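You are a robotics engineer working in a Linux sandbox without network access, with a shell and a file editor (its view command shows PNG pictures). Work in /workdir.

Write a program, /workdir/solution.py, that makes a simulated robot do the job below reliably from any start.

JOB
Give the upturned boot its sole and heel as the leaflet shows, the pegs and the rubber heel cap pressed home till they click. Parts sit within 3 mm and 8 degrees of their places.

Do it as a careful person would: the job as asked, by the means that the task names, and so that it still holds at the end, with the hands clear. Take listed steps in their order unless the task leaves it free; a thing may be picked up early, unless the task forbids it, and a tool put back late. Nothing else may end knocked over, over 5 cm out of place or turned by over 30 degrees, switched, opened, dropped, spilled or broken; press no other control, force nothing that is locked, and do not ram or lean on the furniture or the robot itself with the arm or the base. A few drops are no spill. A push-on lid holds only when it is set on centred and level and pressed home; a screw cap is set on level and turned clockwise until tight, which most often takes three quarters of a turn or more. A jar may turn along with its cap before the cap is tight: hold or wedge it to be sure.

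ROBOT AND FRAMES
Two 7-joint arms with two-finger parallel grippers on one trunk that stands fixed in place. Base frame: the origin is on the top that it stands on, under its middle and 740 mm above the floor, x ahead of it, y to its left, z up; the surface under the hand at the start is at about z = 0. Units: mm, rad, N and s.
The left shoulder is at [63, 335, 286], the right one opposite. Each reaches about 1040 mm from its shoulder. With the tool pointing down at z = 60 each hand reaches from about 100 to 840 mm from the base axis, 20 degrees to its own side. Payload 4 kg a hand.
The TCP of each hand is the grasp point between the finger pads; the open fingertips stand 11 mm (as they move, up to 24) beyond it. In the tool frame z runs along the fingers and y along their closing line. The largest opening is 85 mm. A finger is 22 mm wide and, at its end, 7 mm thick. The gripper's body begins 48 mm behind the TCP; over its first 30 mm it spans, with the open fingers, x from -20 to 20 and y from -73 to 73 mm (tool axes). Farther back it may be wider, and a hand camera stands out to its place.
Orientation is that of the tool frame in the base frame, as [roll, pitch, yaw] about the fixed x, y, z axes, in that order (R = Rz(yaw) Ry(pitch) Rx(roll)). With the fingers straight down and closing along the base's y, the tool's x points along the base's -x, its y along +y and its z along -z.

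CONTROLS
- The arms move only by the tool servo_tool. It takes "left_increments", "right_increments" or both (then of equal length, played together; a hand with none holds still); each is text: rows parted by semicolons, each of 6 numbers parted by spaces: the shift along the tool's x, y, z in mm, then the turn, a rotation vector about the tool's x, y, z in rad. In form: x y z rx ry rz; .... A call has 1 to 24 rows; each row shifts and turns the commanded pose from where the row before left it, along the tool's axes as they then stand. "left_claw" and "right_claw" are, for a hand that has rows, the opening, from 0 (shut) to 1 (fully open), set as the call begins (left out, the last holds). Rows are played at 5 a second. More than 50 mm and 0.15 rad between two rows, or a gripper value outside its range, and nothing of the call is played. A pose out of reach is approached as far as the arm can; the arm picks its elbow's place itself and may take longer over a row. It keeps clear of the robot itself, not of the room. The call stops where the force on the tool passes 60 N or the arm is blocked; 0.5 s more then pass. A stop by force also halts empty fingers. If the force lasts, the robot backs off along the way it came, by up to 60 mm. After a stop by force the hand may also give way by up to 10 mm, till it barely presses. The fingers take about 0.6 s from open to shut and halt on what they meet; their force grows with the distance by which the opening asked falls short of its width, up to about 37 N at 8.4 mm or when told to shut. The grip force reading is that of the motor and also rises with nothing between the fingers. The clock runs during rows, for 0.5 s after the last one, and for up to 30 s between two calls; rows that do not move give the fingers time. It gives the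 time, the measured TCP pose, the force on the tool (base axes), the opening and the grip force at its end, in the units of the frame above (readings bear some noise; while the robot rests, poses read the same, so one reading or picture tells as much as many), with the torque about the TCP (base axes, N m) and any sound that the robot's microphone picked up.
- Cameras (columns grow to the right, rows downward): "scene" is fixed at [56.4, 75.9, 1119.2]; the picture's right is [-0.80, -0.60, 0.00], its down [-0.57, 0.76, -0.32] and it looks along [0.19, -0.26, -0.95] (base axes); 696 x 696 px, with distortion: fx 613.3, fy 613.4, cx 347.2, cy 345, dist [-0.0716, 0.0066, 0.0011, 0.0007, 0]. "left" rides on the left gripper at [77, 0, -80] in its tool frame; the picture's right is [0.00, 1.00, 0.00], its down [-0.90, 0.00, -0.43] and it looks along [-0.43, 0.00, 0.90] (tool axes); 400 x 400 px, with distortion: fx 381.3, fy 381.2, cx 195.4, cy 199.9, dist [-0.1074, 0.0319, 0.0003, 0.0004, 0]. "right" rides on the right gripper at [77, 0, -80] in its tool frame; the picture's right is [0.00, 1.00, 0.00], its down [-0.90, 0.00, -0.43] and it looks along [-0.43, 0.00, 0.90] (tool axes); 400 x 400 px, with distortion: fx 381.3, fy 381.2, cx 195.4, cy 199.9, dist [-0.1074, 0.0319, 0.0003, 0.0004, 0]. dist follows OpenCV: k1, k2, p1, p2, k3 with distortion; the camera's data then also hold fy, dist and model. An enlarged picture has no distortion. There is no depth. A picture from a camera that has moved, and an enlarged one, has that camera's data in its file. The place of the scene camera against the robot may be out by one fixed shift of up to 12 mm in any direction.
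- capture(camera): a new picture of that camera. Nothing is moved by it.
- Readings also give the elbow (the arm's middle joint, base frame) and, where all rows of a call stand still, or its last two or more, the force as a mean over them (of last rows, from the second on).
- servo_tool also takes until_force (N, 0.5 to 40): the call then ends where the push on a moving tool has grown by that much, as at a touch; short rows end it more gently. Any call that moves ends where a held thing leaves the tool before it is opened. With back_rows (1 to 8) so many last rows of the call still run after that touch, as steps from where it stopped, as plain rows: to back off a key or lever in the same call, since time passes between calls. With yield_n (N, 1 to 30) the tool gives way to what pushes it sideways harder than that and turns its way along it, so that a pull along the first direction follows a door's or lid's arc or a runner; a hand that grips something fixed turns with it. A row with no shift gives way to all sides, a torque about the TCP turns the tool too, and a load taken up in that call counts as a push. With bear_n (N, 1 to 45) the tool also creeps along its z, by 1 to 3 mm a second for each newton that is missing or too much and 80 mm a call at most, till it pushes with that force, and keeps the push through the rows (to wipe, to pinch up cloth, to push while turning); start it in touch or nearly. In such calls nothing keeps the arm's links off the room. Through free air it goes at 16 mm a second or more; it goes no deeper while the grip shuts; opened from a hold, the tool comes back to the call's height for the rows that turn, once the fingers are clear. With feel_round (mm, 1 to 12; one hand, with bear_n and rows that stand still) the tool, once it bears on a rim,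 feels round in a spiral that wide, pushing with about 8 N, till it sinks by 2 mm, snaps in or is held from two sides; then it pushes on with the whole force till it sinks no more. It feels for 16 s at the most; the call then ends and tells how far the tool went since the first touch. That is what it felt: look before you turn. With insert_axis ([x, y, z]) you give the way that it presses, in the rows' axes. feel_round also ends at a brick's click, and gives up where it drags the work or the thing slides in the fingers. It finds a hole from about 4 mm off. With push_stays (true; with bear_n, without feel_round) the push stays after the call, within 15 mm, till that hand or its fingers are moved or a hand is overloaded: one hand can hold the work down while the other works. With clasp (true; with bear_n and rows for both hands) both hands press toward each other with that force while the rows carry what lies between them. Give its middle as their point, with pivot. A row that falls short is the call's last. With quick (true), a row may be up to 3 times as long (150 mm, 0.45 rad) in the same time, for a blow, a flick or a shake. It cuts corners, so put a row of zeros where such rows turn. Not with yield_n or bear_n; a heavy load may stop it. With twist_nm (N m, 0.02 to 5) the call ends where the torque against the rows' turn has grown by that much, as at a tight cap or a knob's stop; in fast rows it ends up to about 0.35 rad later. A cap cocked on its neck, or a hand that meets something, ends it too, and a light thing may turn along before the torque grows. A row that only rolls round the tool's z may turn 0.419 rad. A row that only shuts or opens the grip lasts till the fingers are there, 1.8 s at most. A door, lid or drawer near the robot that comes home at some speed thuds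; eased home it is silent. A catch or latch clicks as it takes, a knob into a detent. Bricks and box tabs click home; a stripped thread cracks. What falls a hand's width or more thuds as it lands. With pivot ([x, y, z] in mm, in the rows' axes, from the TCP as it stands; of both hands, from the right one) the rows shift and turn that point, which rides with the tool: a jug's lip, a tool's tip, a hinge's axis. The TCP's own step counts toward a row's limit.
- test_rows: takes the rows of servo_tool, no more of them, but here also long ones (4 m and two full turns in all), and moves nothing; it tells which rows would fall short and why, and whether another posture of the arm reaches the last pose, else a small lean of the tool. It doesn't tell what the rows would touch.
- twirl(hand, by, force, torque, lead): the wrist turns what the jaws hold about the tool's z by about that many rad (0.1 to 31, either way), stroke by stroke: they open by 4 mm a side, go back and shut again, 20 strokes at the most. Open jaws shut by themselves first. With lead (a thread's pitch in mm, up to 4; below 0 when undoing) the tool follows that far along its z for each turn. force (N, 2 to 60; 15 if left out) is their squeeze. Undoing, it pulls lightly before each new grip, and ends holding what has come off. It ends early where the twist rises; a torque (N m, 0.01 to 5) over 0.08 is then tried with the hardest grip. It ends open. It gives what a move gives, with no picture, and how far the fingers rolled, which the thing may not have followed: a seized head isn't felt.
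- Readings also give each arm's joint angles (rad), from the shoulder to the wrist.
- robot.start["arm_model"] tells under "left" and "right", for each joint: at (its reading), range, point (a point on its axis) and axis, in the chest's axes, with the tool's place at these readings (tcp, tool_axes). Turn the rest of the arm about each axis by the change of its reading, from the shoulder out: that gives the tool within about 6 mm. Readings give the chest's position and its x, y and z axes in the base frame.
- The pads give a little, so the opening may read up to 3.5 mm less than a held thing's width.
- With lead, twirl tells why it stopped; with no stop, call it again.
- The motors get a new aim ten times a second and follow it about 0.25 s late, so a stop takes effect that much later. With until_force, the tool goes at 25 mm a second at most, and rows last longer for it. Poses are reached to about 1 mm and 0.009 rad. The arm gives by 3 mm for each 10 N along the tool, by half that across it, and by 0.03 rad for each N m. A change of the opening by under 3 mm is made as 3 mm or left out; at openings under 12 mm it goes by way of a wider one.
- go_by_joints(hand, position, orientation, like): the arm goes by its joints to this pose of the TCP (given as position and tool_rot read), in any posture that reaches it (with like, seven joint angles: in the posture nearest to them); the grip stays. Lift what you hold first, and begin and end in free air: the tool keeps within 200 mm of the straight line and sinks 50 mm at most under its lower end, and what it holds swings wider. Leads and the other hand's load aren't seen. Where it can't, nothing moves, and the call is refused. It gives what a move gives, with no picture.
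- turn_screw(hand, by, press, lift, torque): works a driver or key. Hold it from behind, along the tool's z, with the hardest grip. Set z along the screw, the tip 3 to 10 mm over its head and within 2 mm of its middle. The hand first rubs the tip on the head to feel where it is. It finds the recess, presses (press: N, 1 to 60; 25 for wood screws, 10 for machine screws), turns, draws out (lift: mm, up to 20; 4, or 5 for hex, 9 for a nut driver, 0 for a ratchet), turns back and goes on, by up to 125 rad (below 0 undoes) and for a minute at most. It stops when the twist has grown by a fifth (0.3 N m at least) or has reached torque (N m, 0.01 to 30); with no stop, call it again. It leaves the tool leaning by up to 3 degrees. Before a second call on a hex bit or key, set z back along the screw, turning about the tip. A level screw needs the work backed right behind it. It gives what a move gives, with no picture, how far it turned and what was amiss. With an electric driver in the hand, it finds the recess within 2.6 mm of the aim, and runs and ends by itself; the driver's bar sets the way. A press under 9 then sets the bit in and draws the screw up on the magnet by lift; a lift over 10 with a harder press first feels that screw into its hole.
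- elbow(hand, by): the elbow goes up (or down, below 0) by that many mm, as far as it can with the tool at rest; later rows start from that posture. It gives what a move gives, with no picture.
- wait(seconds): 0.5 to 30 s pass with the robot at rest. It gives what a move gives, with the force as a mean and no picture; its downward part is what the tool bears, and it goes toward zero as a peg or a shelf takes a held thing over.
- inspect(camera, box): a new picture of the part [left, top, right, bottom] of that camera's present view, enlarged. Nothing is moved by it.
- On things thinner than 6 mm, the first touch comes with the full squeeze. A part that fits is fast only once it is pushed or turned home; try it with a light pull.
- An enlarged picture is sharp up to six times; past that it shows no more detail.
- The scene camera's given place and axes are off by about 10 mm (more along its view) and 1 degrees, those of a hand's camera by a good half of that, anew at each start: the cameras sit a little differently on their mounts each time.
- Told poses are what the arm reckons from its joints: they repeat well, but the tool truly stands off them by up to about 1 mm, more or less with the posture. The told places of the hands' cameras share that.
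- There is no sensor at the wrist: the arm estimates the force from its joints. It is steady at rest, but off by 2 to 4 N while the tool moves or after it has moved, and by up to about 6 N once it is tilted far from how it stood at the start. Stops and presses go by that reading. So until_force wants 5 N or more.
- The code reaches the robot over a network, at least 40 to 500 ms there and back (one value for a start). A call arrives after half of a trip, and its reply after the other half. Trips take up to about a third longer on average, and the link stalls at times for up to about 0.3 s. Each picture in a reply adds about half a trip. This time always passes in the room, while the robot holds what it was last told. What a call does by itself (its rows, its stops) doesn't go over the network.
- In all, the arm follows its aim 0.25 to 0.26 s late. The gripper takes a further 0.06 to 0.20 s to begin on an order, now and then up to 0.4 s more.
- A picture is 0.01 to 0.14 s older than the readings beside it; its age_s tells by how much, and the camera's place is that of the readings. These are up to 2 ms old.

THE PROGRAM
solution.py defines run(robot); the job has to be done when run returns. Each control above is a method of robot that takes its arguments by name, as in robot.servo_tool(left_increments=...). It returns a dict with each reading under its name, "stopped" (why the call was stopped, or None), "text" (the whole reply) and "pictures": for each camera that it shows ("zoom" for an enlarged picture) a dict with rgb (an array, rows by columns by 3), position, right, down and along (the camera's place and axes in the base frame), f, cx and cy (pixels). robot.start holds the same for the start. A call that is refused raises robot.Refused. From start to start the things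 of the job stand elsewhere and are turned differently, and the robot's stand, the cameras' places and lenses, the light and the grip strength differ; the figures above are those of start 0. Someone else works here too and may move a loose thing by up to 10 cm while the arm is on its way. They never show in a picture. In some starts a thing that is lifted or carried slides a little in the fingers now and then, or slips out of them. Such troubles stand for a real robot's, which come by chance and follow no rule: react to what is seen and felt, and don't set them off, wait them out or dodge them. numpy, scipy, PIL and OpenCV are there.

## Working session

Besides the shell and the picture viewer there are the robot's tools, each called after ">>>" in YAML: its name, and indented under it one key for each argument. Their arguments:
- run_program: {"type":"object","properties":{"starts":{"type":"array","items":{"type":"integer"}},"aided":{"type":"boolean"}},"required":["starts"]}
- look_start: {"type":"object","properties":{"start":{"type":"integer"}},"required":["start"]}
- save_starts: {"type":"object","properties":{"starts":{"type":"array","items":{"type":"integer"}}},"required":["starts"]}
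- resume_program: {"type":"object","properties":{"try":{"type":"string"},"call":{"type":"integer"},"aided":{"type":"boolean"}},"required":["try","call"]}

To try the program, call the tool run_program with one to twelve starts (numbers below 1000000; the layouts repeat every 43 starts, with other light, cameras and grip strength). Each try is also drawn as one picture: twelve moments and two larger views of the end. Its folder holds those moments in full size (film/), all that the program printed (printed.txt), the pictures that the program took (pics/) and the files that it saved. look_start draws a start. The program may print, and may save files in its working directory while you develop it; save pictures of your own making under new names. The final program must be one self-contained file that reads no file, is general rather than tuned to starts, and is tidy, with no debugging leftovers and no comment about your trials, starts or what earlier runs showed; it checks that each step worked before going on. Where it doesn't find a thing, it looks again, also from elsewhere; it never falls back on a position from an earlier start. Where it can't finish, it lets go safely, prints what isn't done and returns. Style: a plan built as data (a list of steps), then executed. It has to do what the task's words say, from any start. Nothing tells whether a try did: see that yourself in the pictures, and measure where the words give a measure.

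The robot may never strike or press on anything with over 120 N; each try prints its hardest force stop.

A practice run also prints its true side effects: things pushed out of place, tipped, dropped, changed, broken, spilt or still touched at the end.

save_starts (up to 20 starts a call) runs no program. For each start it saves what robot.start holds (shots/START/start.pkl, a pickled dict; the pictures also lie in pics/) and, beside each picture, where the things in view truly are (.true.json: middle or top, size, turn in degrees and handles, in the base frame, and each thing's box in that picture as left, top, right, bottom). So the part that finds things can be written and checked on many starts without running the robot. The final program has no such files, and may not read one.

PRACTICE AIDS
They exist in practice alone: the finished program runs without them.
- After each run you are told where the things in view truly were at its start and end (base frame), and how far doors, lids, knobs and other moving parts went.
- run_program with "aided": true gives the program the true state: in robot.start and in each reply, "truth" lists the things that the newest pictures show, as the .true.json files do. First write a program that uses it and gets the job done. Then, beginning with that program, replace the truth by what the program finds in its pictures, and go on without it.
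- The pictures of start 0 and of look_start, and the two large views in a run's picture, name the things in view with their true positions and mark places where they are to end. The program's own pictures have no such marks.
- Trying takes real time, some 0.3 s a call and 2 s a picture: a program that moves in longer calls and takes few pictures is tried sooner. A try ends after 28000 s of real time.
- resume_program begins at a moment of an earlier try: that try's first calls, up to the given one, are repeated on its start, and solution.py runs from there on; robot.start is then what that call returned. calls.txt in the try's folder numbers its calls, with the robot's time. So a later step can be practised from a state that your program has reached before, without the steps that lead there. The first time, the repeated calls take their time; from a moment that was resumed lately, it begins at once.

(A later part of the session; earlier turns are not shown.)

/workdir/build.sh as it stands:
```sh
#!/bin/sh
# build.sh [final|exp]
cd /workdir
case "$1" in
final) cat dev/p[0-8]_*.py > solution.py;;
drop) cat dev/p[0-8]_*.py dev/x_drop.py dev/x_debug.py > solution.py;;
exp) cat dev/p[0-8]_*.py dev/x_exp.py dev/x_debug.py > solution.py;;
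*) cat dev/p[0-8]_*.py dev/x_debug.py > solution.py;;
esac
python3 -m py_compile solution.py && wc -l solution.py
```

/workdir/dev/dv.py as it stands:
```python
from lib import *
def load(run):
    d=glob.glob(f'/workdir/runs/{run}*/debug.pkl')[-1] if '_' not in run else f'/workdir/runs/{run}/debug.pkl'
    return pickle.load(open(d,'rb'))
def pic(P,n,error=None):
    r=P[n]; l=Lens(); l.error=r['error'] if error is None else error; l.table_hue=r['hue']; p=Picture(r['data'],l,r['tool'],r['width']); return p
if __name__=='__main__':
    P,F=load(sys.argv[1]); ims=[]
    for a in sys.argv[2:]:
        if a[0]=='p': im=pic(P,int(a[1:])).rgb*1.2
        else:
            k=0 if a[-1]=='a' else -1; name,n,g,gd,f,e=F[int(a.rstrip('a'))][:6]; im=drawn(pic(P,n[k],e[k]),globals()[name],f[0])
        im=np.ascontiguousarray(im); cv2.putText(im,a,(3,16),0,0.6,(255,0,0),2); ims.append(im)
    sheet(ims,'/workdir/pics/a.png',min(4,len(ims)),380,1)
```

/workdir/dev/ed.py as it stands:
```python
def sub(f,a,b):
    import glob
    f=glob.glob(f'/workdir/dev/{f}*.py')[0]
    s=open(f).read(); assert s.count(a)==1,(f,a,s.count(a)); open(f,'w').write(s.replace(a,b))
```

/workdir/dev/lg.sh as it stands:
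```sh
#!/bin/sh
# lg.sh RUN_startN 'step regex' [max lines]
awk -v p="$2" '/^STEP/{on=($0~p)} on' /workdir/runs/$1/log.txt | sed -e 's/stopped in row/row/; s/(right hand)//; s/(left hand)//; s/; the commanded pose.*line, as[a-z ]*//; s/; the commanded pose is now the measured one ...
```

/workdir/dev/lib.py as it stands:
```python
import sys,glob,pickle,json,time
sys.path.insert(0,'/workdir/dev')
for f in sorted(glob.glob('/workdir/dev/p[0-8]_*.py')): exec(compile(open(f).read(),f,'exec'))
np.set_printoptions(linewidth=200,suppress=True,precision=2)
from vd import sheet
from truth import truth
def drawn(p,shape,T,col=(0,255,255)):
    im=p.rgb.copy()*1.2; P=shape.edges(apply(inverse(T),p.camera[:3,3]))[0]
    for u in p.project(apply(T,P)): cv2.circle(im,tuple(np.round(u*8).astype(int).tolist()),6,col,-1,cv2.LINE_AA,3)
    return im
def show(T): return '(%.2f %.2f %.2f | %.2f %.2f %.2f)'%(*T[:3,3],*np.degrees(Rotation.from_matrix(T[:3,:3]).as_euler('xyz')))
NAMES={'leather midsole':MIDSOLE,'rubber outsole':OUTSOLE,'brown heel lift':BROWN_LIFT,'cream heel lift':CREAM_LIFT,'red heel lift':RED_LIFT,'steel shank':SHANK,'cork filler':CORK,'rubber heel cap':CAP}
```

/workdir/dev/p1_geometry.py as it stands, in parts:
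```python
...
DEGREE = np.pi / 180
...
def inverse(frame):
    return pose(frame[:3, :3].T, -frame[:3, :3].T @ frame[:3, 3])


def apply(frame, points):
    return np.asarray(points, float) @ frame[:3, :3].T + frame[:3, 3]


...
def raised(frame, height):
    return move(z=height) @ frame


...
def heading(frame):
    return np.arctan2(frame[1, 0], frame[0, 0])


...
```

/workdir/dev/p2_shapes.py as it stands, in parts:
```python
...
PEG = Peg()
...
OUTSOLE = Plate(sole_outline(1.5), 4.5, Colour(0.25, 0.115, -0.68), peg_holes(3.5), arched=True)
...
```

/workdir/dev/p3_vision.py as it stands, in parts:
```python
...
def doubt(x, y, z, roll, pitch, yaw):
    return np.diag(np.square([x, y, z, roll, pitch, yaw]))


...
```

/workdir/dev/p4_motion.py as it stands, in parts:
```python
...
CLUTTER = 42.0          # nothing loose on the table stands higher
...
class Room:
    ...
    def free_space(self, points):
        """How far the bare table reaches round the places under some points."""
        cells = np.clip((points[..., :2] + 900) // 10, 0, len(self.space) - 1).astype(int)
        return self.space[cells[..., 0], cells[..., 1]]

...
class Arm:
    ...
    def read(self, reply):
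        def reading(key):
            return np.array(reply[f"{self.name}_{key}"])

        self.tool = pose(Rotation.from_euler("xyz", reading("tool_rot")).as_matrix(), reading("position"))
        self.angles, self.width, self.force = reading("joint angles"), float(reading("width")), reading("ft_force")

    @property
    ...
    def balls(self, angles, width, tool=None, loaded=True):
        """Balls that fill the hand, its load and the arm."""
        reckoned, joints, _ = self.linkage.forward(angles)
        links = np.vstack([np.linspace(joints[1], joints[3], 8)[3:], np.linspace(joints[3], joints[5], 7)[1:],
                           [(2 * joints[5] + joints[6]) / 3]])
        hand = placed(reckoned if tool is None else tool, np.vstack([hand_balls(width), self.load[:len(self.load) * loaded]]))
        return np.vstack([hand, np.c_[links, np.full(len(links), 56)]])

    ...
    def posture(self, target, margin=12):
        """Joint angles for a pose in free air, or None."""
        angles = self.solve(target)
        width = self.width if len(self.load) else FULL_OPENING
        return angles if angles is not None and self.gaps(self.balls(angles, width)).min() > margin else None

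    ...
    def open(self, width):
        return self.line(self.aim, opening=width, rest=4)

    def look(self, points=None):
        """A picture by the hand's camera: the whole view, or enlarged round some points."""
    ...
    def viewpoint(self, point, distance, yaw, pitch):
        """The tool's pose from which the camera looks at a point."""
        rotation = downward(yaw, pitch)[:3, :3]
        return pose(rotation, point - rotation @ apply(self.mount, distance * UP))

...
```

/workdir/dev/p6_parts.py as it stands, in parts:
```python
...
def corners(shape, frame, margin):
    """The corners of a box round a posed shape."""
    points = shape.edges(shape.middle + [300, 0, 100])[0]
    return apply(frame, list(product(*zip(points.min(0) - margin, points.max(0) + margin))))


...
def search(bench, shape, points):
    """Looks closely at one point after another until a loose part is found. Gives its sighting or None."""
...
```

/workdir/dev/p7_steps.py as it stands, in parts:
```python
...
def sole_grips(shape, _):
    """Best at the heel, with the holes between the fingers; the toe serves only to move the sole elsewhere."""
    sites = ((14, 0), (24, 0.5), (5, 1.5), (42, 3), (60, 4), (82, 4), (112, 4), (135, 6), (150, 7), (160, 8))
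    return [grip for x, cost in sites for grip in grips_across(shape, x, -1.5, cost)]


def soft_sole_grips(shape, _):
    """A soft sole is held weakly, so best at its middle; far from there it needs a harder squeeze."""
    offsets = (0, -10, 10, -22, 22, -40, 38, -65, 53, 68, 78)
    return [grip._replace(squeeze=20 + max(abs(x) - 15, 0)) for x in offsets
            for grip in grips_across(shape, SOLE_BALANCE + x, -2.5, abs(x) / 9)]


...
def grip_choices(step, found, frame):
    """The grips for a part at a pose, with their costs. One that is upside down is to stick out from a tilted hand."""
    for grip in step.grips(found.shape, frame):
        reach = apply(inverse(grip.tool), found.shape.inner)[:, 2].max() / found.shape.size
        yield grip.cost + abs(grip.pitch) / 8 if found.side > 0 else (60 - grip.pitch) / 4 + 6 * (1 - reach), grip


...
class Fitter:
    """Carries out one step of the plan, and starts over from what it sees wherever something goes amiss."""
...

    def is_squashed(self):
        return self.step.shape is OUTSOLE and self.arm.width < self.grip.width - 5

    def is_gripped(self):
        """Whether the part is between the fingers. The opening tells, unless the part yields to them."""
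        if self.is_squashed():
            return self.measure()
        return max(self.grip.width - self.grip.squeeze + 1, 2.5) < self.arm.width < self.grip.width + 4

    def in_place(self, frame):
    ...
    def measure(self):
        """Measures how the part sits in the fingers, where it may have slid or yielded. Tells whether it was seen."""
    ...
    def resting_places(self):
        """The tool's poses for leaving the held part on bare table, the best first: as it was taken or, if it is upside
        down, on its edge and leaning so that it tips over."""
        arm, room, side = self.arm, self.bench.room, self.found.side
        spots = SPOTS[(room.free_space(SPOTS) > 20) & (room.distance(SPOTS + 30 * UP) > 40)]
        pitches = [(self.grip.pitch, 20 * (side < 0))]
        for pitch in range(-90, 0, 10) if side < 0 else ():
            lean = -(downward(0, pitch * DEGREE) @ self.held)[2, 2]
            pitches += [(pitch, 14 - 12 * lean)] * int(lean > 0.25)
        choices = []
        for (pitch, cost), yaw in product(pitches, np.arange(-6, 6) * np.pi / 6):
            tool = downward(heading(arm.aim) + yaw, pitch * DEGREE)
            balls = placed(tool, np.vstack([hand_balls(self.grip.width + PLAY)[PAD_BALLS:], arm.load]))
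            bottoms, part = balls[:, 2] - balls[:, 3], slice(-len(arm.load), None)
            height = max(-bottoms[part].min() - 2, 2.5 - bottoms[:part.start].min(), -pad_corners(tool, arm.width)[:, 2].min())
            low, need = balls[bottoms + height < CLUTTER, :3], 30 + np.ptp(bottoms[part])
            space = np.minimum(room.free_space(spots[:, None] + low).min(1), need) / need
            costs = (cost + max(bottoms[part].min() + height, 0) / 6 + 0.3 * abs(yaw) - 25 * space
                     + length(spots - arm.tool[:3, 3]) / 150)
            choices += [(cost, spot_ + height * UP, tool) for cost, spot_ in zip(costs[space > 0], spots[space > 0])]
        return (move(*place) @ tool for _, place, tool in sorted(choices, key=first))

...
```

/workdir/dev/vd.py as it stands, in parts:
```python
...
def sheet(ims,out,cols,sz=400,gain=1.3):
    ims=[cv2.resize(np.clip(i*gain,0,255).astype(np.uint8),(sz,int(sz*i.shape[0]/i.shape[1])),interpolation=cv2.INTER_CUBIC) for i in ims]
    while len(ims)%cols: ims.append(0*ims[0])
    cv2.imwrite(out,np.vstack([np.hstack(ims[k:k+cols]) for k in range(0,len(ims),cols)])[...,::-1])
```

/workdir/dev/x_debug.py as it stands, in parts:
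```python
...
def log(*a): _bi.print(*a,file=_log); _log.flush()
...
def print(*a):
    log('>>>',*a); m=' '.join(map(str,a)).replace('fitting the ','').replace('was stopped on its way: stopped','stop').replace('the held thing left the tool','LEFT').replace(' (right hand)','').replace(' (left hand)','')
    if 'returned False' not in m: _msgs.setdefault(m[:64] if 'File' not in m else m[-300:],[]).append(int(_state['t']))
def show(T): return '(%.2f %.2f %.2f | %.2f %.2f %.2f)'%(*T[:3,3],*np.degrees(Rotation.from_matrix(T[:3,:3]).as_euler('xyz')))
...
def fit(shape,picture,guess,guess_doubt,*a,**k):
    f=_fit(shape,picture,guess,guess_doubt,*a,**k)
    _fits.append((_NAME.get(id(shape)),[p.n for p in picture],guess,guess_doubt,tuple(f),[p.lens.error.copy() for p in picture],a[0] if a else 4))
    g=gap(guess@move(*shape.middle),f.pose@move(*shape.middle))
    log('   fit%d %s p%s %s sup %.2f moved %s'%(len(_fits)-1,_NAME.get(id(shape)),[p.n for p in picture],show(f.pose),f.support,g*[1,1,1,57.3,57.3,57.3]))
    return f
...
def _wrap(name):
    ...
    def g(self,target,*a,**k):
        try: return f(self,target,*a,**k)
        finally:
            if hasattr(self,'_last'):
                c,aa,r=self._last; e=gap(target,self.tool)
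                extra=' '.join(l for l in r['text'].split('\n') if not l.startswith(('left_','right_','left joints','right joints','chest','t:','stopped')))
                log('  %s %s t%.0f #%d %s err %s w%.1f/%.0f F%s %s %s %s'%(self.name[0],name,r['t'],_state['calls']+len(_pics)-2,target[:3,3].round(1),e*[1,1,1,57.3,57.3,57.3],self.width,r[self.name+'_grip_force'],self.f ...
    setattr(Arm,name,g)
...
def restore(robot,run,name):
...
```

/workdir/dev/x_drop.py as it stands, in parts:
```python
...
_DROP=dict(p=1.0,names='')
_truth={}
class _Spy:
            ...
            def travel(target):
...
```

```bash
cd /workdir/dev && cat > /tmp/e1.py <<'EOF'
from ed import *
sub('p4','''        self.angles, self.width, self.force = reading("joint angles"), float(reading("width")), reading("ft_force")
''','''        self.angles, self.width, self.grip_force = reading("joint angles"), float(reading("width")), reading("grip_force")
''')
sub('x_debug','self.force.round(0)',"np.round(r[self.name+'_ft_force'])")
sub('p7','''    def is_squashed(self):
        return self.step.shape is OUTSOLE and self.arm.width < self.grip.width - 5

    def is_gripped(self):
        """Whether the part is between the fingers. The opening tells, unless the part yields to them."""
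        if self.is_squashed():
            return self.measure()
        return max(self.grip.width - self.grip.squeeze + 1, 2.5) < self.arm.width < self.grip.width + 4
''','''    def is_gripped(self):
        return self.arm.grip_force > 2 and 2.5 < self.arm.width < self.grip.width + 4

    def is_squashed(self):
        return self.step.shape is OUTSOLE and self.is_gripped() and self.arm.width < self.grip.width - 12
''')
sub('p7','''(135, 6), (150, 7), (160, 8))''','''(135, 6), (148, 9))''')
sub('p7','''    offsets = (0, -10, 10, -22, 22, -40, 38, -65, 53, 68, 78)
    return [grip._replace(squeeze=20 + max(abs(x) - 15, 0)) for x in offsets
''','''    offsets = (0, -10, 10, -22, 22, -40, 38, -65, 53, 68)
    return [grip._replace(squeeze=np.clip(abs(x) + 5, 20, 0.7 * grip.width)) for x in offsets
''')
sub('p7','''        yield grip.cost + abs(grip.pitch) / 8 if found.side > 0 else (60 - grip.pitch) / 4 + 6 * (1 - reach), grip
''','''        yield grip.cost + (abs(grip.pitch) / 8 if found.side > 0 else (60 - grip.pitch) / 4 + 4 * (1 - reach)), grip
''')
sub('p7','''            low, need = balls[bottoms + height < CLUTTER, :3], 30 + np.ptp(bottoms[part])
            space = np.minimum(room.free_space(spots[:, None] + low).min(1), need) / need
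''','''            normal = (tool @ self.held)[:3, 2] * np.sign((tool @ self.held)[2, 2])
            fallen = balls[part, :3] - np.outer(bottoms[part] - bottoms[part].min(), normal / (1 + normal[2]))
            low, need = np.vstack([balls[bottoms + height < CLUTTER, :3], fallen]), 30 + 20 * (side < 0)
            space = np.minimum(room.free_space(spots[:, None] + low).min(1), need) / need
''')
EOF
PYTHONPATH=. python3 /tmp/e1.py; cd ..; cat > /tmp/h5.py <<'EOF'
import re,glob,collections
c=collections.defaultdict(list)
for f in sorted(glob.glob('/workdir/runs/059_*/log.txt')):
    L=open(f).read().split('\n')
    for i,l in enumerate(L):
        if l.startswith('STEP'): step=l[5:].split(' call')[0]
        if 'opening' in l and "'until_force': 8.0" in L[i-1]:
            m=re.search(r' w([\d.]+)/(-?\d+)',l)
            if int(m[2])>0: c[step].append((int(m[2]),float(m[1])))
for k,v in c.items(): print(k,sorted(v)[:5])
EOF
python3 /tmp/h5.py; cat >> dev/x_drop.py <<'EOF'
_locate=locate
def locate(bench,shape,places,mistakes):
    f=_locate(bench,shape,places,mistakes)
    if _truth.get('flip') is shape:
        _truth['flip']=None; log('  PRETEND OVER'); return f._replace(side=-1)
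    return f
_fi0=Fitter.__init__
def _fi1(self,bench,step):
    _fi0(self,bench,step)
    if _DROP.get('flip') and __import__('re').search(_DROP['flip'],step.name) and step.work is not Fitter.square_up and 'align' not in step.name: _truth['flip']=step.shape
Fitter.__init__=_fi1
_sd=Fitter.set_down
def _sd1(self):
    self.tumbled=True; return _sd(self)
Fitter.set_down=_sd1
EOF
grep -n "tumbled" dev/p7_steps.py
```

```text
peg 1 [(22, 6.0), (25, 5.6), (26, 5.5), (26, 6.1), (27, 5.5)]
peg 2 [(21, 6.0), (25, 5.6), (26, 6.1), (27, 5.5), (30, 6.1)]
peg 3 [(22, 5.6), (26, 5.5), (26, 5.6), (27, 6.1), (27, 6.1)]
steel shank [(23, 12.0), (27, 12.1), (28, 12.0), (29, 11.9), (32, 8.7)]
cork filler [(23, 42.0), (26, 41.9), (28, 42.0), (29, 42.0), (32, 42.0)]
leather midsole [(1, 26.8), (23, 50.8), (27, 51.1), (27, 62.0), (29, 50.8)]
rubber outsole [(1, 27.6), (1, 53.6), (2, 59.5), (2, 59.5), (3, 62.8)]
brown heel lift [(23, 49.2), (27, 49.2), (27, 49.3), (29, 49.3), (33, 49.2)]
cream heel lift [(22, 48.4), (27, 48.4), (28, 48.5), (29, 48.4), (33, 48.4)]
red heel lift [(23, 47.6), (26, 47.7), (27, 47.7), (27, 47.7), (28, 47.7)]
rubber heel cap [(23, 45.2), (27, 45.3), (28, 45.2), (29, 45.2), (33, 45.2)]
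183:        self.tumbled = False    # whether it has ever fallen, and may show either side
194:            self.found = found = with_side(found) if self.tumbled else found
217:                self.held, arm.load, self.tumbled = None, NO_BALLS, True
272:        thin = self.tumbled and step.shape in (PEG, SHANK)      # then the fingertips go down till they touch
```

```bash
cd /workdir && sed -i "s/^_DROP=.*/_DROP=dict(p=0.0,names='',flip='shank|sole|lift|cap')/" dev/x_drop.py && ./build.sh drop
```

```text
1946 solution.py
```

>>> run_program:
  starts: [31,32,34,35]
  aided: true

```text
start 31: the program ran to its end; ended at 2521 s after 1338 calls; force stops 0; side effects: none; picture: runs/060_start31/film.png
truly, at the start (base frame, mm): leather midsole middle [357.0, 354.0, 22.0], turned -83.0 degrees; rubber outsole middle [194.0, 203.0, 9.0], turned -9.0 degrees; brown heel lift middle [450.0, -334.0, 19.0], turned -97.0 degrees; cream heel lift middle [469.0, -165.0, 19.0], turned -97.0 degrees; red heel lift middle [459.0, -250.0, 19.0], turned -97.0 degrees; steel shank middle [370.0, -155.0, 19.0], turned -97.0 degrees; cork filler middle [360.0, -239.0, 19.0], turned -97.0 degrees; rubber heel cap middle [350.0, -323.0, 21.0], turned -97.0 degrees; leaflet middle [633.0, 58.0, 133.0], turned -90.0 degrees
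truly, at the end (base frame, mm): leather midsole middle [412.0, -10.0, 5.0], turned -87.0 degrees; rubber outsole middle [523.0, 15.0, 17.0], turned -89.0 degrees; brown heel lift middle [463.0, 63.0, 5.0], turned -80.0 degrees; cream heel lift middle [461.0, 102.0, 2.0], turned -78.0 degrees; red heel lift middle [-9.0, 127.0, 2.0], turned 110.0 degrees; steel shank middle [317.0, 59.0, 145.0], turned -90.0 degrees; cork filler middle [321.0, 9.0, 150.0], turned -90.0 degrees; beech peg middle [389.0, 114.0, 3.0], turned 70.0 degrees; beech peg middle [533.0, 173.0, 3.0], turned 1.0 degrees; rubber heel cap middle [429.0, 120.0, 6.0], turned -90.0 degrees; leaflet middle [633.0, 58.0, 133.0], turned -90.0 degrees; sole board middle [285.0, 319.0, 14.0], turned -71.0 degrees; peg block middle [155.0, -94.0, 8.0], turned -107.0 degrees; heel board middle [405.0, -245.0, 9.0], turned -97.0 degrees
FAILED: ['peg 1', 'peg 2', 'peg 3', 'leather midsole', 'brown heel lift', 'cream heel lift', 'red heel lift', 'rubber heel cap']
peg 1: press @191x3 | peg 1: set_down @442 | refused @446x4 | peg 1: the right arm has no free way @515x3 | peg 2: press @676x3 | peg 2: no hand can take it where it lies @895x4 | peg 3: no hand can take it where it lies @925x7 | steel shank: set_down @973 | steel shank: it does not lie where it was seen @1005 | leather midsole: set_down @1097x2 | leather midsole: the left hand stop in row 6: the arm was blocke @1161 | rubber outsole: it yields, and has to be taken by its middle @1351 | brown heel lift: set_down @1439x3 | cream heel lift: set_down @1687x2 | red heel lift: set_down @1940x2 | rubber heel cap: set_down @2253x4 | rubber heel cap: the pegs did not find the holes @2406x4

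start 32: the program ran to its end; ended at 1662 s after 654 calls; force stops 0; side effects: none; picture: runs/060_start32/film.png
truly, at the start (base frame, mm): leather midsole middle [326.0, 346.0, 15.0], turned 26.0 degrees; rubber outsole middle [138.0, 64.0, 6.0], turned -112.0 degrees; brown heel lift middle [399.0, -366.0, 19.0], turned -87.0 degrees; cream heel lift middle [390.0, -197.0, 19.0], turned -87.0 degrees; red heel lift middle [394.0, -282.0, 19.0], turned -87.0 degrees; steel shank middle [290.0, -204.0, 19.0], turned -87.0 degrees; cork filler middle [295.0, -289.0, 19.0], turned -87.0 degrees; rubber heel cap middle [300.0, -373.0, 21.0], turned -87.0 degrees; leaflet middle [573.0, -38.0, 133.0], turned -90.0 degrees; heel board middle [340.0, -286.0, 9.0], turned -87.0 degrees
truly, at the end (base frame, mm): leather midsole middle [268.0, -3.0, 150.0], turned -90.0 degrees; rubber outsole middle [268.0, -3.0, 154.0], turned -90.0 degrees; brown heel lift middle [267.0, 65.0, 154.0], turned -90.0 degrees; cream heel lift middle [267.0, 64.0, 159.0], turned -89.0 degrees; red heel lift middle [267.0, 63.0, 163.0], turned -89.0 degrees; beech peg middle [279.0, 54.0, 152.0], turned -59.0 degrees; rubber heel cap middle [267.0, 63.0, 170.0], turned -90.0 degrees; sole board middle [317.0, 311.0, 14.0], turned -92.0 degrees; leaflet middle [574.0, -21.0, 133.0], turned -90.0 degrees; peg block middle [79.0, -164.0, 8.0], turned -59.0 degrees; heel board middle [340.0, -286.0, 9.0], turned -87.0 degrees
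FAILED: []
peg 3: probe [-0.7  1.2] @308 | steel shank: set_down @375x2 | steel shank: it does not lie where it was seen @423 | steel shank: the fingers did not close on it @506x2 | leather midsole: set_down @651x2 | leather midsole: the left hand did not get where it was sent @675 | leather midsole: the right arm has no free way @710 | rubber outsole: it yields, and has to be taken by its middle @892 | brown heel lift: set_down @978x2 | cream heel lift: set_down @1126x2 | red heel lift: set_down @1288 | rubber heel cap: set_down @1396x3 | refused @1399x2 | rubber heel cap: the right hand stop in row 1: LEFT; the command @1409 | rubber heel cap: the pegs did not find the holes @1548x2

start 34: the program ran to its end; ended at 3256 s after 1216 calls; force stops 0; side effects: none; picture: runs/060_start34/film.png
truly, at the start (base frame, mm): leather midsole middle [416.0, 461.0, 13.0], turned 104.0 degrees; rubber outsole middle [203.0, 446.0, 14.0], turned -157.0 degrees; brown heel lift middle [479.0, -247.0, 19.0], turned -93.0 degrees; cream heel lift middle [487.0, -77.0, 19.0], turned -93.0 degrees; red heel lift middle [483.0, -163.0, 19.0], turned -93.0 degrees; steel shank middle [387.0, -74.0, 19.0], turned -93.0 degrees; cork filler middle [384.0, -159.0, 19.0], turned -93.0 degrees; beech peg middle [162.0, -7.0, 21.0], turned -71.0 degrees; beech peg middle [174.0, -45.0, 21.0], turned -71.0 degrees; beech peg middle [187.0, -82.0, 21.0], turned -71.0 degrees; rubber heel cap middle [380.0, -244.0, 21.0], turned -93.0 degrees; heel board middle [429.0, -161.0, 9.0], turned -93.0 degrees; leaflet middle [595.0, 206.0, 133.0], turned -89.0 degrees
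truly, at the end (base frame, mm): leather midsole middle [319.0, 147.0, 150.0], turned -90.0 degrees; rubber outsole middle [319.0, 147.0, 154.0], turned -90.0 degrees; brown heel lift middle [317.0, 215.0, 154.0], turned -90.0 degrees; cream heel lift middle [615.0, -96.0, 24.0], turned 171.0 degrees; red heel lift middle [317.0, 214.0, 159.0], turned -91.0 degrees; beech peg middle [305.0, 204.0, 152.0], turned -97.0 degrees; beech peg middle [329.0, 204.0, 152.0], turned -91.0 degrees; beech peg middle [317.0, 226.0, 152.0], turned -57.0 degrees; rubber heel cap middle [317.0, 213.0, 170.0], turned -90.0 degrees; leaflet middle [595.0, 206.0, 133.0], turned -89.0 degrees; sole board middle [308.0, 438.0, 14.0], turned -111.0 degrees; peg block middle [175.0, -45.0, 8.0], turned -71.0 degrees
FAILED: ['cream heel lift']
steel shank: set_down @265 | steel shank: the fingers did not close on it @312x3 | steel shank: the left hand stop in row 4: LEFT; the commanded po @381 | steel shank: the left arm stop: LEFT; the commanded pose is now  @406 | leather midsole: set_down @510x2 | refused @533x9 | leather midsole: the left hand stop in row 3: LEFT; the commande @555 | rubber outsole: it yields, and has to be taken by its middle @729 | brown heel lift: set_down @808x2 | cream heel lift: set_down @942x2 | cream heel lift: it was not found @1296x5 | red heel lift: set_down @2846x2 | red heel lift: the pegs did not find the holes @3028 | red heel lift: probe [1.4 0. ] @3040 | rubber heel cap: set_down @3106x2

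start 35: the program ran to its end; ended at 1583 s after 741 calls; force stops 0; side effects: none; picture: runs/060_start35/film.png
truly, at the start (base frame, mm): leather midsole middle [425.0, 125.0, 9.0], turned -143.0 degrees; rubber outsole middle [253.0, 222.0, 9.0], turned 76.0 degrees; brown heel lift middle [474.0, -327.0, 19.0], turned -85.0 degrees; cream heel lift middle [458.0, -158.0, 19.0], turned -85.0 degrees; red heel lift middle [466.0, -243.0, 19.0], turned -85.0 degrees; steel shank middle [359.0, -169.0, 19.0], turned -85.0 degrees; cork filler middle [367.0, -254.0, 19.0], turned -85.0 degrees; beech peg middle [134.0, -51.0, 21.0], turned -113.0 degrees; beech peg middle [118.0, -88.0, 21.0], turned -113.0 degrees; beech peg middle [103.0, -125.0, 21.0], turned -113.0 degrees; rubber heel cap middle [374.0, -338.0, 21.0], turned -85.0 degrees; leaflet middle [639.0, 72.0, 133.0], turned -91.0 degrees; heel board middle [412.0, -249.0, 9.0], turned -85.0 degrees
truly, at the end (base frame, mm): leather midsole middle [317.0, 47.0, 150.0], turned -90.0 degrees; rubber outsole middle [317.0, 47.0, 154.0], turned -90.0 degrees; brown heel lift middle [317.0, 114.0, 154.0], turned -90.0 degrees; cream heel lift middle [316.0, 114.0, 159.0], turned -90.0 degrees; red heel lift middle [316.0, 113.0, 163.0], turned -90.0 degrees; beech peg middle [329.0, 104.0, 152.0], turned -75.0 degrees; rubber heel cap middle [317.0, 113.0, 170.0], turned -90.0 degrees; sole board middle [377.0, 317.0, 14.0], turned -90.0 degrees; leaflet middle [637.0, 96.0, 133.0], turned -90.0 degrees; peg block middle [119.0, -88.0, 8.0], turned -113.0 degrees; heel board middle [412.0, -249.0, 9.0], turned -85.0 degrees
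FAILED: []
peg 1: it was not found @316 | steel shank: set_down @515x3 | refused @567x2 | steel shank: the fingers did not close on it @629 | steel shank: it was not seen in the hand @655 | steel shank: the left arm stop: LEFT; the commanded pose is now  @660 | leather midsole: the left hand stop in row 3: LEFT; the commande @767 | rubber outsole: the fingers met something on their way down @828 | rubber outsole: it yields, and has to be taken by its middle @858x2 | brown heel lift: set_down @985x2 | brown heel lift: the right hand stop in row 6: the arm was block @1046 | cream heel lift: set_down @1115x3 | red heel lift: set_down @1295 | rubber heel cap: set_down @1433x2
```

```bash
cd /workdir; dev/lg.sh 060_start31 'peg 1' 75 170 | grep -v 'opening.: 85'
```

```text
STEP peg 1 call 46
 r travel t148 #49 [ 233.3 -563.6 177. ] err [-0.45 -0.06 0.4 0.04 -0. 0.13] w85.1/0 F[-0. 0. 2.] 
 r travel t153 #51 [ 157.2 -144.2 177. ] err [-0.27 -0.07 0.04 -0.17 -0. 0.06] w85.1/0 F[ 0. -1. 1.] 
 fit20 PEG_BLOCK p[25] (154.69 -94.42 -0.13 | -0.01 0.08 73.27) sup 0.99 moved [-0.53 0.06 -0.13 -0.01 0.08 1.27]
 fit21 PEG_BLOCK p[26] (154.85 -94.40 -0.20 | -0.20 0.31 73.24) sup 1.00 moved [ 0.13 -0.09 -0.06 -0.19 0.23 -0.03]
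 TRUTH [166.0, -56.0, 21.0] y-107 t0 [155.0, -94.0, 21.0] y-107 t0 [143.0, -133.0, 21.0] y-107 t0 | found [166. -56. 21.] side 1
 grip right (0.00 0.00 38.60 | 180.00 0.00 0.00) pitch 0 cost 0.0 side 1 cpu 0.2
 r travel t161 #54 [166.2 -55.6 87.2] err [-0.04 -0.32 -0.31 0.17 -0.2 -0.27] w85.1/0 F[-0. -0. 1.] 
 r line t163 #55 [166.2 -55.6 87.2] err [ 0.08 -0.25 0.19 0.18 -0.09 0.14] w14.7/0 F[-0. 0. 2.] {'opening': 15.0} 
 fit22 PEG p[27] (166.29 -56.34 3.66 | 0.01 0.39 73.25) sup 0.98 moved [-0.25 -0.06 0.07 0.21 0.08 0. ]
 r line t165 #57 [166.4 -55.9 66.3] err [-0.5 -0.39 0.07 -0.03 -0.07 0.14] w14.7/0 F[-1. 0. 2.] u15 
 r line t167 #58 [166.4 -56.1 42.3] err [-0.38 -0.16 -0.23 -0.03 -0.07 0.14] w14.7/0 F[-2. -0. 2.] u8 
 r line t169 #59 [166.4 -56.1 42.3] err [-0.38 -0.16 -0.23 -0.03 -0.07 0.14] w6.1/21 F[-2. -0. 2.] {'opening': 0.0} 
 r line t171 #60 [166.4 -56.1 87.3] err [-0.27 -0.51 -0.34 -0.03 -0.07 0.14] w6.1/20 F[-2. 1. -1.] 
 fit23 PEG p[28] (165.82 -56.25 48.89 | 0.09 0.49 73.25) sup 1.00 moved [-0.12 0.1 0.12 0.08 0.1 0. ]
 r travel t176 #63 [304.9 103.9 201.8] err [ 0.22 -0.3 0.26 0.14 -0.15 0.04] w6.1/21 F[-2. -1. 1.] 
 fit24 PEG p[29] (304.76 104.36 162.80 | 0.17 0.18 59.96) sup 1.00 moved [-0.02 0.02 0.01 0.04 0.03 0. ]
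 r line t178 #65 [304.9 103.9 184.7] err [-0. -0.07 0.04 0.17 -0.18 0.03] w6.1/21 F[-2. -1. 3.] u10 
 r line t180 #66 [304.9 103.9 174.7] err [-0. -0.06 -3.76 0.17 -0.18 0.03] w6.1/20 F[-3. -2. 9.] u8 
 depth 3.2
 r line t181 #67 [304.9 103.9 172.7] err [ 0.55 0.08 -4.36 0.17 -0.06 0.03] w6.1/20 F[-3. -2. 10.] u20 
 r line t182 #68 [303.8 101.9 170.3] err [ 2.59 -0.06 -5.95 0.11 0.34 0.03] w6.1/20 F[-2. 0. 11.] u20 
 r line t183 #69 [303.5 101.5 167.9] err [ 2.59 0.01 -6.25 0.06 0.45 0.04] w6.1/20 F[-1. 0. 12.] u20 
 r line t184 #70 [303.5 101.4 165.5] err [ 2.74 0.09 -5.45 0.11 0.34 0.03] w6.1/20 F[-2. 1. 12.] u20 
 r line t186 #71 [303.6 101.6 163.1] err [ 2.47 0.1 -6.65 0.11 0.34 0.03] w6.1/20 F[-2. 0. 12.] u20 
 r line t187 #72 [303.4 101.3 160.7] err [ 2.73 0.06 -6.55 0.11 0.45 0.03] w6.1/20 F[ 0. -1. 13.] u20 
 r line t189 #73 [304.9 103.9 167.3] err [-0.04 0.07 -0.1 0.12 -0.18 0.03] w6.1/21 F[-1. -1. 3.] 
 r line t190 #74 [304.9 103.9 167.3] err [-0.04 0.07 -0.1 0.12 -0.18 0.03] w14.7/0 F[-1. -1. 2.] {'opening': 15.1} 
 r line t192 #75 [304.9 103.9 212.3] err [-0. -0.07 -0.1 0.12 -0.06 0.03] w14.7/0 F[-1. 1. -1.] 
>>> peg 1: press
 r travel t193 #76 [305.1 104.1 238.9] err [-0.29 -0.16 -0.35 -0.03 -0. 0.03] w14.7/0 F[-3. -0. -1.] 
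 r line t195 #77 [305.1 104.1 207.9] err [ 0.3 -0.15 -0.25 -0.03 -0.11 0.03] w0.0/17 F[-2. -1. 3.] {'opening': 0.0} 
 r line t198 #78 [305.1 104.1 192.9] err [ 1.91 -0.17 -2.95 -0.09 0.4 0.03] w0.0/12 F[-0. -1. 8.] u20 
 r line t199 #79 [304.2 102.5 190.5] err [ 3.53 0.36 -5.15 -0.09 0.8 0.09] w0.0/13 F[ 1. 1. 12.] u20 
 r line t200 #80 [303.9 101.9 188.1] err [ 4.29 0.21 -7.25 -0.09 0.97 0.04] w0.0/12 F[ 2. 2. 13.] u20 
 r line t202 #81 [303.5 101.3 185.7] err [ 0.12 -0.21 0.25 -0.03 -0. 0.03] w0.0/17 F[-2. -1. 0.] u20 
 r line t203 #82 [304.7 103.4 183.3] err [-0.05 -0.59 0.95 -0.03 -0.11 0.03] w0.0/18 F[-1. -2. 2.] u20 
 r line t204 #83 [304.8 103.6 180.9] err [ 0.18 0.42 0.65 -0.03 -0.11 0.03] w0.0/18 F[-1. -2. 2.] u20 
 r line t206 #84 [304.8 103.6 178.5] err [ 0.44 0.09 0.85 -0.03 -0.11 0.03] w0.0/18 F[-1. -1. 3.] u20 
 r line t208 #85 [305.1 104.1 238.9] err [ 0.07 -0.14 1.15 -0.03 -0. 0.03] w0.0/18 F[-2. -2. 0.] 
>>> peg 1: attempt returned False
 r travel t211 #86 [ 320.9 -260. 330. ] err [-0.27 0.63 0.1 0.09 0.17 0.1 ] w0.0/17 F[-0. 0. 1.] 
 l travel t215 #87 [281.8 133.3 222.6] err [-0.03 0.05 -0.48 0.1 -0. -0.18] w85.1/0 F[ 1. 1. -1.] 
 l travel t217 #89 [283.8 131.4 260.7] err [-0.17 -0.08 -0. 0.1 -0. -0.18] w85.1/0 F[ 1. 1. -1.] 
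 fit25 PEG p[31] (304.49 132.53 142.00 | 72.86 90.00 76.00) sup 0.33 moved [ 3.3 1.45 0.67 -3.13 -0. 0. ]
 fit26 PEG p[31] (354.02 192.93 141.70 | -0.03 -0.01 36.00) sup 0.02 moved [-1.12 -0.22 -0.59 -0.03 -0.01 -0. ]
 r travel t220 #91 [ 427.2 -428.3 660. ] err [-0.38 0.43 0.07 0.17 0.16 -0.17] w0.0/17 F[-0. -0. 2.] 
 l travel t223 #92 [151.2 -65.4 182.1] err [ 0.3 0.05 0.67 0.13 -0.18 0.22] w85.1/0 F[ 1. 1. -1.] 
 fit27 PEG_BLOCK p[32] (154.99 -95.00 -0.27 | -0.01 0.08 73.39) sup 0.99 moved [-0.17 0.41 -0.27 -0.01 0.08 1.39]
 fit28 PEG_BLOCK p[33] (155.05 -95.07 -0.48 | -0.20 0.43 73.42) sup 1.00 moved [ 0.05 -0.02 -0.22 -0.19 0.35 0.03]
 TRUTH [325.0, 124.0, 146.0] y-48 t90 [155.0, -94.0, 21.0] y-107 t0 [143.0, -133.0, 21.0] y-107 t0 | found [155. -95. 21.] side 1
 grip left (0.00 -0.00 38.60 | 180.00 0.00 -150.00) pitch 0 cost 0.0 side 1 cpu 0.8
 l travel t226 #95 [154.9 -94.4 87.1] err [-0.26 0.39 0.12 0.06 0.1 0.03] w85.1/0 F[ 0. -2. -0.] 
 l line t229 #96 [154.9 -94.4 87.1] err [-0.26 0.39 -0.28 -0.05 0.22 0.03] w14.7/0 F[-0. -0. 0.] {'opening': 15.0} 
 fit29 PEG p[34] (155.14 -95.33 3.42 | -0.29 0.31 73.42) sup 1.00 moved [-0.29 -0.15 -0.1 -0.08 -0.12 -0. ]
 l line t230 #98 [154.9 -94.9 66. ] err [ 0.12 0.27 -0.08 -0.07 0.28 0.02] w14.7/0 F[-1. 0. -1.] u15 
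 l line t233 #99 [155. -95.1 42. ] err [-0.19 0.48 -0.08 -0.07 0.16 0.02] w14.7/0 F[-1. 1. 0.] u8 
 l line t235 #100 [155. -95.1 42. ] err [-0.05 0.31 -0.38 -0.13 -0.01 -0.03] w6.1/20 F[0. 1. 3.] {'opening': 0.0} 
 l line t236 #101 [155. -95.1 87. ] err [ 0.39 0.21 -0.67 -0.13 -0.01 -0.03] w6.1/21 F[-0. 0. -0.] 
 fit30 PEG p[35] (155.35 -95.46 49.01 | -0.24 0.15 73.42) sup 1.00 moved [ 0.21 0.05 0.29 0.04 -0.16 0. ]
 l travel t241 #104 [305.2 103.4 201.4] err [ 0.06 -0.76 -0.14 0.08 -0.26 -0.01] w6.1/20 F[-0. -1. -0.] 
 fit31 PEG p[36] (305.35 104.12 162.97 | 0.43 -0.19 105.12) sup 1.00 moved [-0.1 0.48 0.16 0.37 0.07 0.01]
 l line t242 #106 [305.5 103.6 184.2] err [-0.47 -0.29 0.2 -0.22 0.13 0.03] w6.1/20 F[-2. 0. -0.] u10 
 l line t245 #107 [305.5 103.6 174.2] err [-0.02 -0.16 -4.9 -0.22 0.24 0.03] w6.1/20 F[ 0. -1. 3.] u8 row 7 : FORCE
 depth 2.1
 l line t246 #108 [305.5 103.6 172.2] err [ 0.89 -0.23 -3.89 -0.21 0.3 0.03] w6.1/20 F[-0. 1. 9.] u20 
 l line t248 #109 [304. 105. 169.8] err [ 2.62 0.33 -4.59 0.25 0.53 0.03] w6.1/20 F[ 0. -0. 10.] u20 
 l line t249 #110 [303.8 105.1 167.4] err [ 2.5 -0.04 -5.09 0.25 0.53 0.03] w6.1/20 F[ 0. -2. 10.] u20 
 l line t250 #111 [303.7 105.2 165. ] err [ 2.52 -0.04 -5.09 0.25 0.53 0.03] w6.1/20 F[ 0. -0. 10.] u20 
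 l line t251 #112 [303.7 105.2 162.6] err [ 2.24 -0.04 -4.69 0.13 0.42 0.03] w6.1/20 F[ 0. -1. 10.] u20 
 l line t252 #113 [303.8 105.2 160.2] err [ 2.12 -0.05 -6.89 0.13 0.42 0.03] w6.1/21 F[-1. -0. 16.] u20 
 l line t254 #114 [305.5 103.6 167.1] err [-0.04 -0. -0. 0.13 0.02 0.03] w6.1/20 F[-0. 0. 3.] 
 l line t256 #115 [305.5 103.6 167.1] err [-0.11 0.07 -0.1 0.13 0.02 0.03] w14.7/1 F[-1. -0. 0.] {'opening': 15.1} 
 l line t257 #116 [305.5 103.6 212.1] err [-0.82 0.2 -0.4 0.13 0.13 0.03] w14.7/0 F[-0. -2. -0.] 
>>> peg 1: press
```

```bash
cd /workdir && cat > dev/x_exp.py <<'EOF'
def experiment(robot):
    b,plan=restore(robot,'060_start31','peg 1')
    for a in b.arms.values(): a.aim=a.tool
    arm=b.right; step=plan[0]; seat=b.boots['right']@step.seat
    _bi.print(show(arm.tool),show(seat))
    arm.look(corners(PEG,seat,12))
    for yaw in (0,90):
        tool=arm.viewpoint(apply(seat,PEG.middle),150,heading(arm.aim)+yaw*DEGREE,60*DEGREE)
        if arm.posture(tool) is None: tool=arm.viewpoint(apply(seat,PEG.middle),150,heading(arm.aim)+yaw*DEGREE,45*DEGREE)
        arm.travel(tool); arm.open(85); p=arm.look(corners(PEG,seat,12))
        f=fit(PEG,[p],raised(seat,3),doubt(2,2,2,0.15,0.15,0.01),5); _bi.print(show(inverse(seat)@f.pose),f.support)
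EOF
./build.sh exp; sed -n 72,80p runs/060_start31/calls.txt | cut -c1-150
```

```text
1885 solution.py
72 186.9 s servo_tool
73 188.7 s servo_tool
74 190.3 s servo_tool
75 191.6 s servo_tool
76 192.6 s go_by_joints
77 194.6 s servo_tool
78 197.9 s servo_tool
79 199.1 s servo_tool
80 200.3 s servo_tool
```

>>> resume_program:
  try: "060_start31"
  call: 75
  aided: true

```text
start 31: the program ran to its end; ended at 215 s after 12 calls; force stops 0; side effects: none; picture: runs/061_start31/film.png
truly, at the start (base frame, mm): leather midsole middle [357.0, 354.0, 22.0], turned -83.0 degrees; rubber outsole middle [194.0, 203.0, 9.0], turned -9.0 degrees; brown heel lift middle [450.0, -334.0, 19.0], turned -97.0 degrees; cream heel lift middle [469.0, -165.0, 19.0], turned -97.0 degrees; red heel lift middle [459.0, -250.0, 19.0], turned -97.0 degrees; steel shank middle [370.0, -155.0, 19.0], turned -97.0 degrees; cork filler middle [360.0, -239.0, 19.0], turned -97.0 degrees; rubber heel cap middle [350.0, -323.0, 21.0], turned -97.0 degrees; leaflet middle [633.0, 58.0, 133.0], turned -90.0 degrees
truly, at the end (base frame, mm): leather midsole middle [357.0, 354.0, 22.0], turned -83.0 degrees; rubber outsole middle [194.0, 203.0, 9.0], turned -9.0 degrees; brown heel lift middle [450.0, -334.0, 19.0], turned -97.0 degrees; cream heel lift middle [469.0, -165.0, 19.0], turned -97.0 degrees; red heel lift middle [459.0, -250.0, 19.0], turned -97.0 degrees; steel shank middle [370.0, -155.0, 19.0], turned -97.0 degrees; cork filler middle [360.0, -239.0, 19.0], turned -97.0 degrees; beech peg middle [308.0, 108.0, 156.0], turned -118.0 degrees; rubber heel cap middle [350.0, -323.0, 21.0], turned -97.0 degrees; leaflet middle [633.0, 58.0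, 133.0], turned -90.0 degrees; sole board middle [285.0, 319.0, 14.0], turned -71.0 degrees; peg block middle [155.0, -94.0, 8.0], turned -107.0 degrees; heel board middle [405.0, -245.0, 9.0], turned -97.0 degrees
(304.80 103.60 212.00 | 179.97 0.06 59.82) (305.08 104.07 135.05 | 0.00 0.00 -90.01)
(-0.62 -0.02 3.09 | -4.44 -3.03 0.12) 0.9
(-0.82 -0.52 2.54 | -4.10 -0.39 0.01) 0.32857142857142857
```

```bash
cd /workdir/dev && python3 -c "
from dv import *
P,F=load('061_start31'); print(len(P))
ims=[pic(P,n).rgb*1.2 for n in range(len(P)-3,len(P))]
sheet(ims,'/workdir/pics/a.png',3,380,1)"; grep -h peg ../runs/061_start31/pics/*true.json | head -3; cat ../runs/061_start31/log.txt | cut -c1-150
```

```text
8
  r travel t200 #8 [286.2  63.1 180.6] err [-0.33  0.65 -0.06 -0.02 -0.19 -0.  ] w14.7/0 F[1. 1. 2.]   
  r line t203 #9 [286.2  63.1 180.6] err [ 0.17  0.59 -0.12 -0.02 -0.19 -0.  ] w85.1/0 F[1. 1. 2.] {'opening': 85.0}  
   fit0 PEG p[6] (305.07 104.69 138.13 | -4.44 -3.03 -89.89) sup 0.90 moved [-1.53  1.32  0.01 -4.44 -3.03 -0.  ]
  r travel t213 #13 [346.1  85.2 180.6] err [-0.23  0.06  0.75  0.02  0.09  0.07] w85.1/0 F[-3.  1.  2.]   
  r line t215 #14 [346.1  85.2 180.6] err [ 0.16  0.15  0.43 -0.1  -0.02  0.07] w85.1/0 F[-3.  1.  2.] {'opening': 85.0}  
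   fit1 PEG p[7] (304.56 104.88 137.58 | -4.10 -0.39 -90.00) sup 0.33 moved [-0.93  0.71 -0.51 -4.1  -0.39 -0.  ]grep: ../runs/061_start31/pics/*true.json: No such file or directory
```

View /workdir/pics/a.png

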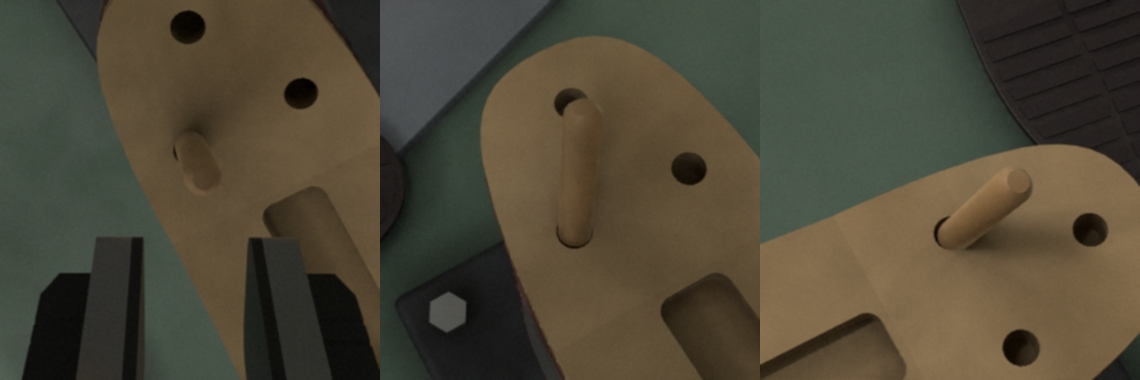

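```bash
cd /workdir && for s in 13 20 26; do dev/lg.sh 041_start$s 'peg 1' 60 130 | sed -n '/depth/,$p' | head -14; done; grep -h -A3 "'opening': 0.0" runs/041_*/log.txt | grep -m1 -c . ; for f in runs/041_*/log.txt; do awk '/STEP peg 1/{on=1} on&&/opening.: 0.0/&&/w[56]\./{print FILENAME; exit}' $f >/dev/null; done
```

```text
 depth 4.2
 l line t164 #66 [255.4 53.9 167.4] err [ 1.35 -0.05 -10.22 -0.12 -0. 0.05] w5.4 F[-2. -2. 2.] u15 row 9 : FORCE: snap
 l line t165 #67 [255.4 53.9 177.6] err [-0.05 0.62 1. -0.12 -0. 0.05] w15.0 F[-0. -1. -1.] {'opening': 15.0} 
 l line t166 #68 [255.4 53.9 222.6] err [ 0.19 0.42 1. -0.18 0.11 0.05] w15.0 F[ 0. -2. -1.] 
 depth 3.0
 r line t169 #64 [305.3 104. 167.8] err [ 3. 0.23 -7.7 0.06 0.52 0.23] w6.1 F[ 0. 1. 12.] u15 heard: snap
 r line t171 #65 [305.3 104. 167.8] err [ 3. 0.23 -7.7 0.06 0.52 0.23] w14.8 F[ 0. 0. -0.] {'opening': 15.1} 
 r line t172 #66 [305.3 104. 212.8] err [ 0.07 0.06 -0.22 -0.24 0.17 0.23] w14.8 F[-1. 0. -0.] 
 depth 3.2
 r line t161 #63 [255.1 103.6 169.7] err [ -1.37 0.17 -10.56 -0.19 0.09 -0.08] w5.5 F[-0. -1. 0.] u15 row 12 : FORCE: snap
 r line t163 #64 [255.1 103.6 180.3] err [-0.32 -0.14 0.26 -0.19 0.09 -0.08] w14.9 F[-0. -1. -1.] {'opening': 15.0} 
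 r line t164 #65 [255.1 103.6 225.3] err [-0.97 -0.06 -0.34 -0.18 0.2 -0.02] w14.9 F[-0. -1. -2.] 
1
```

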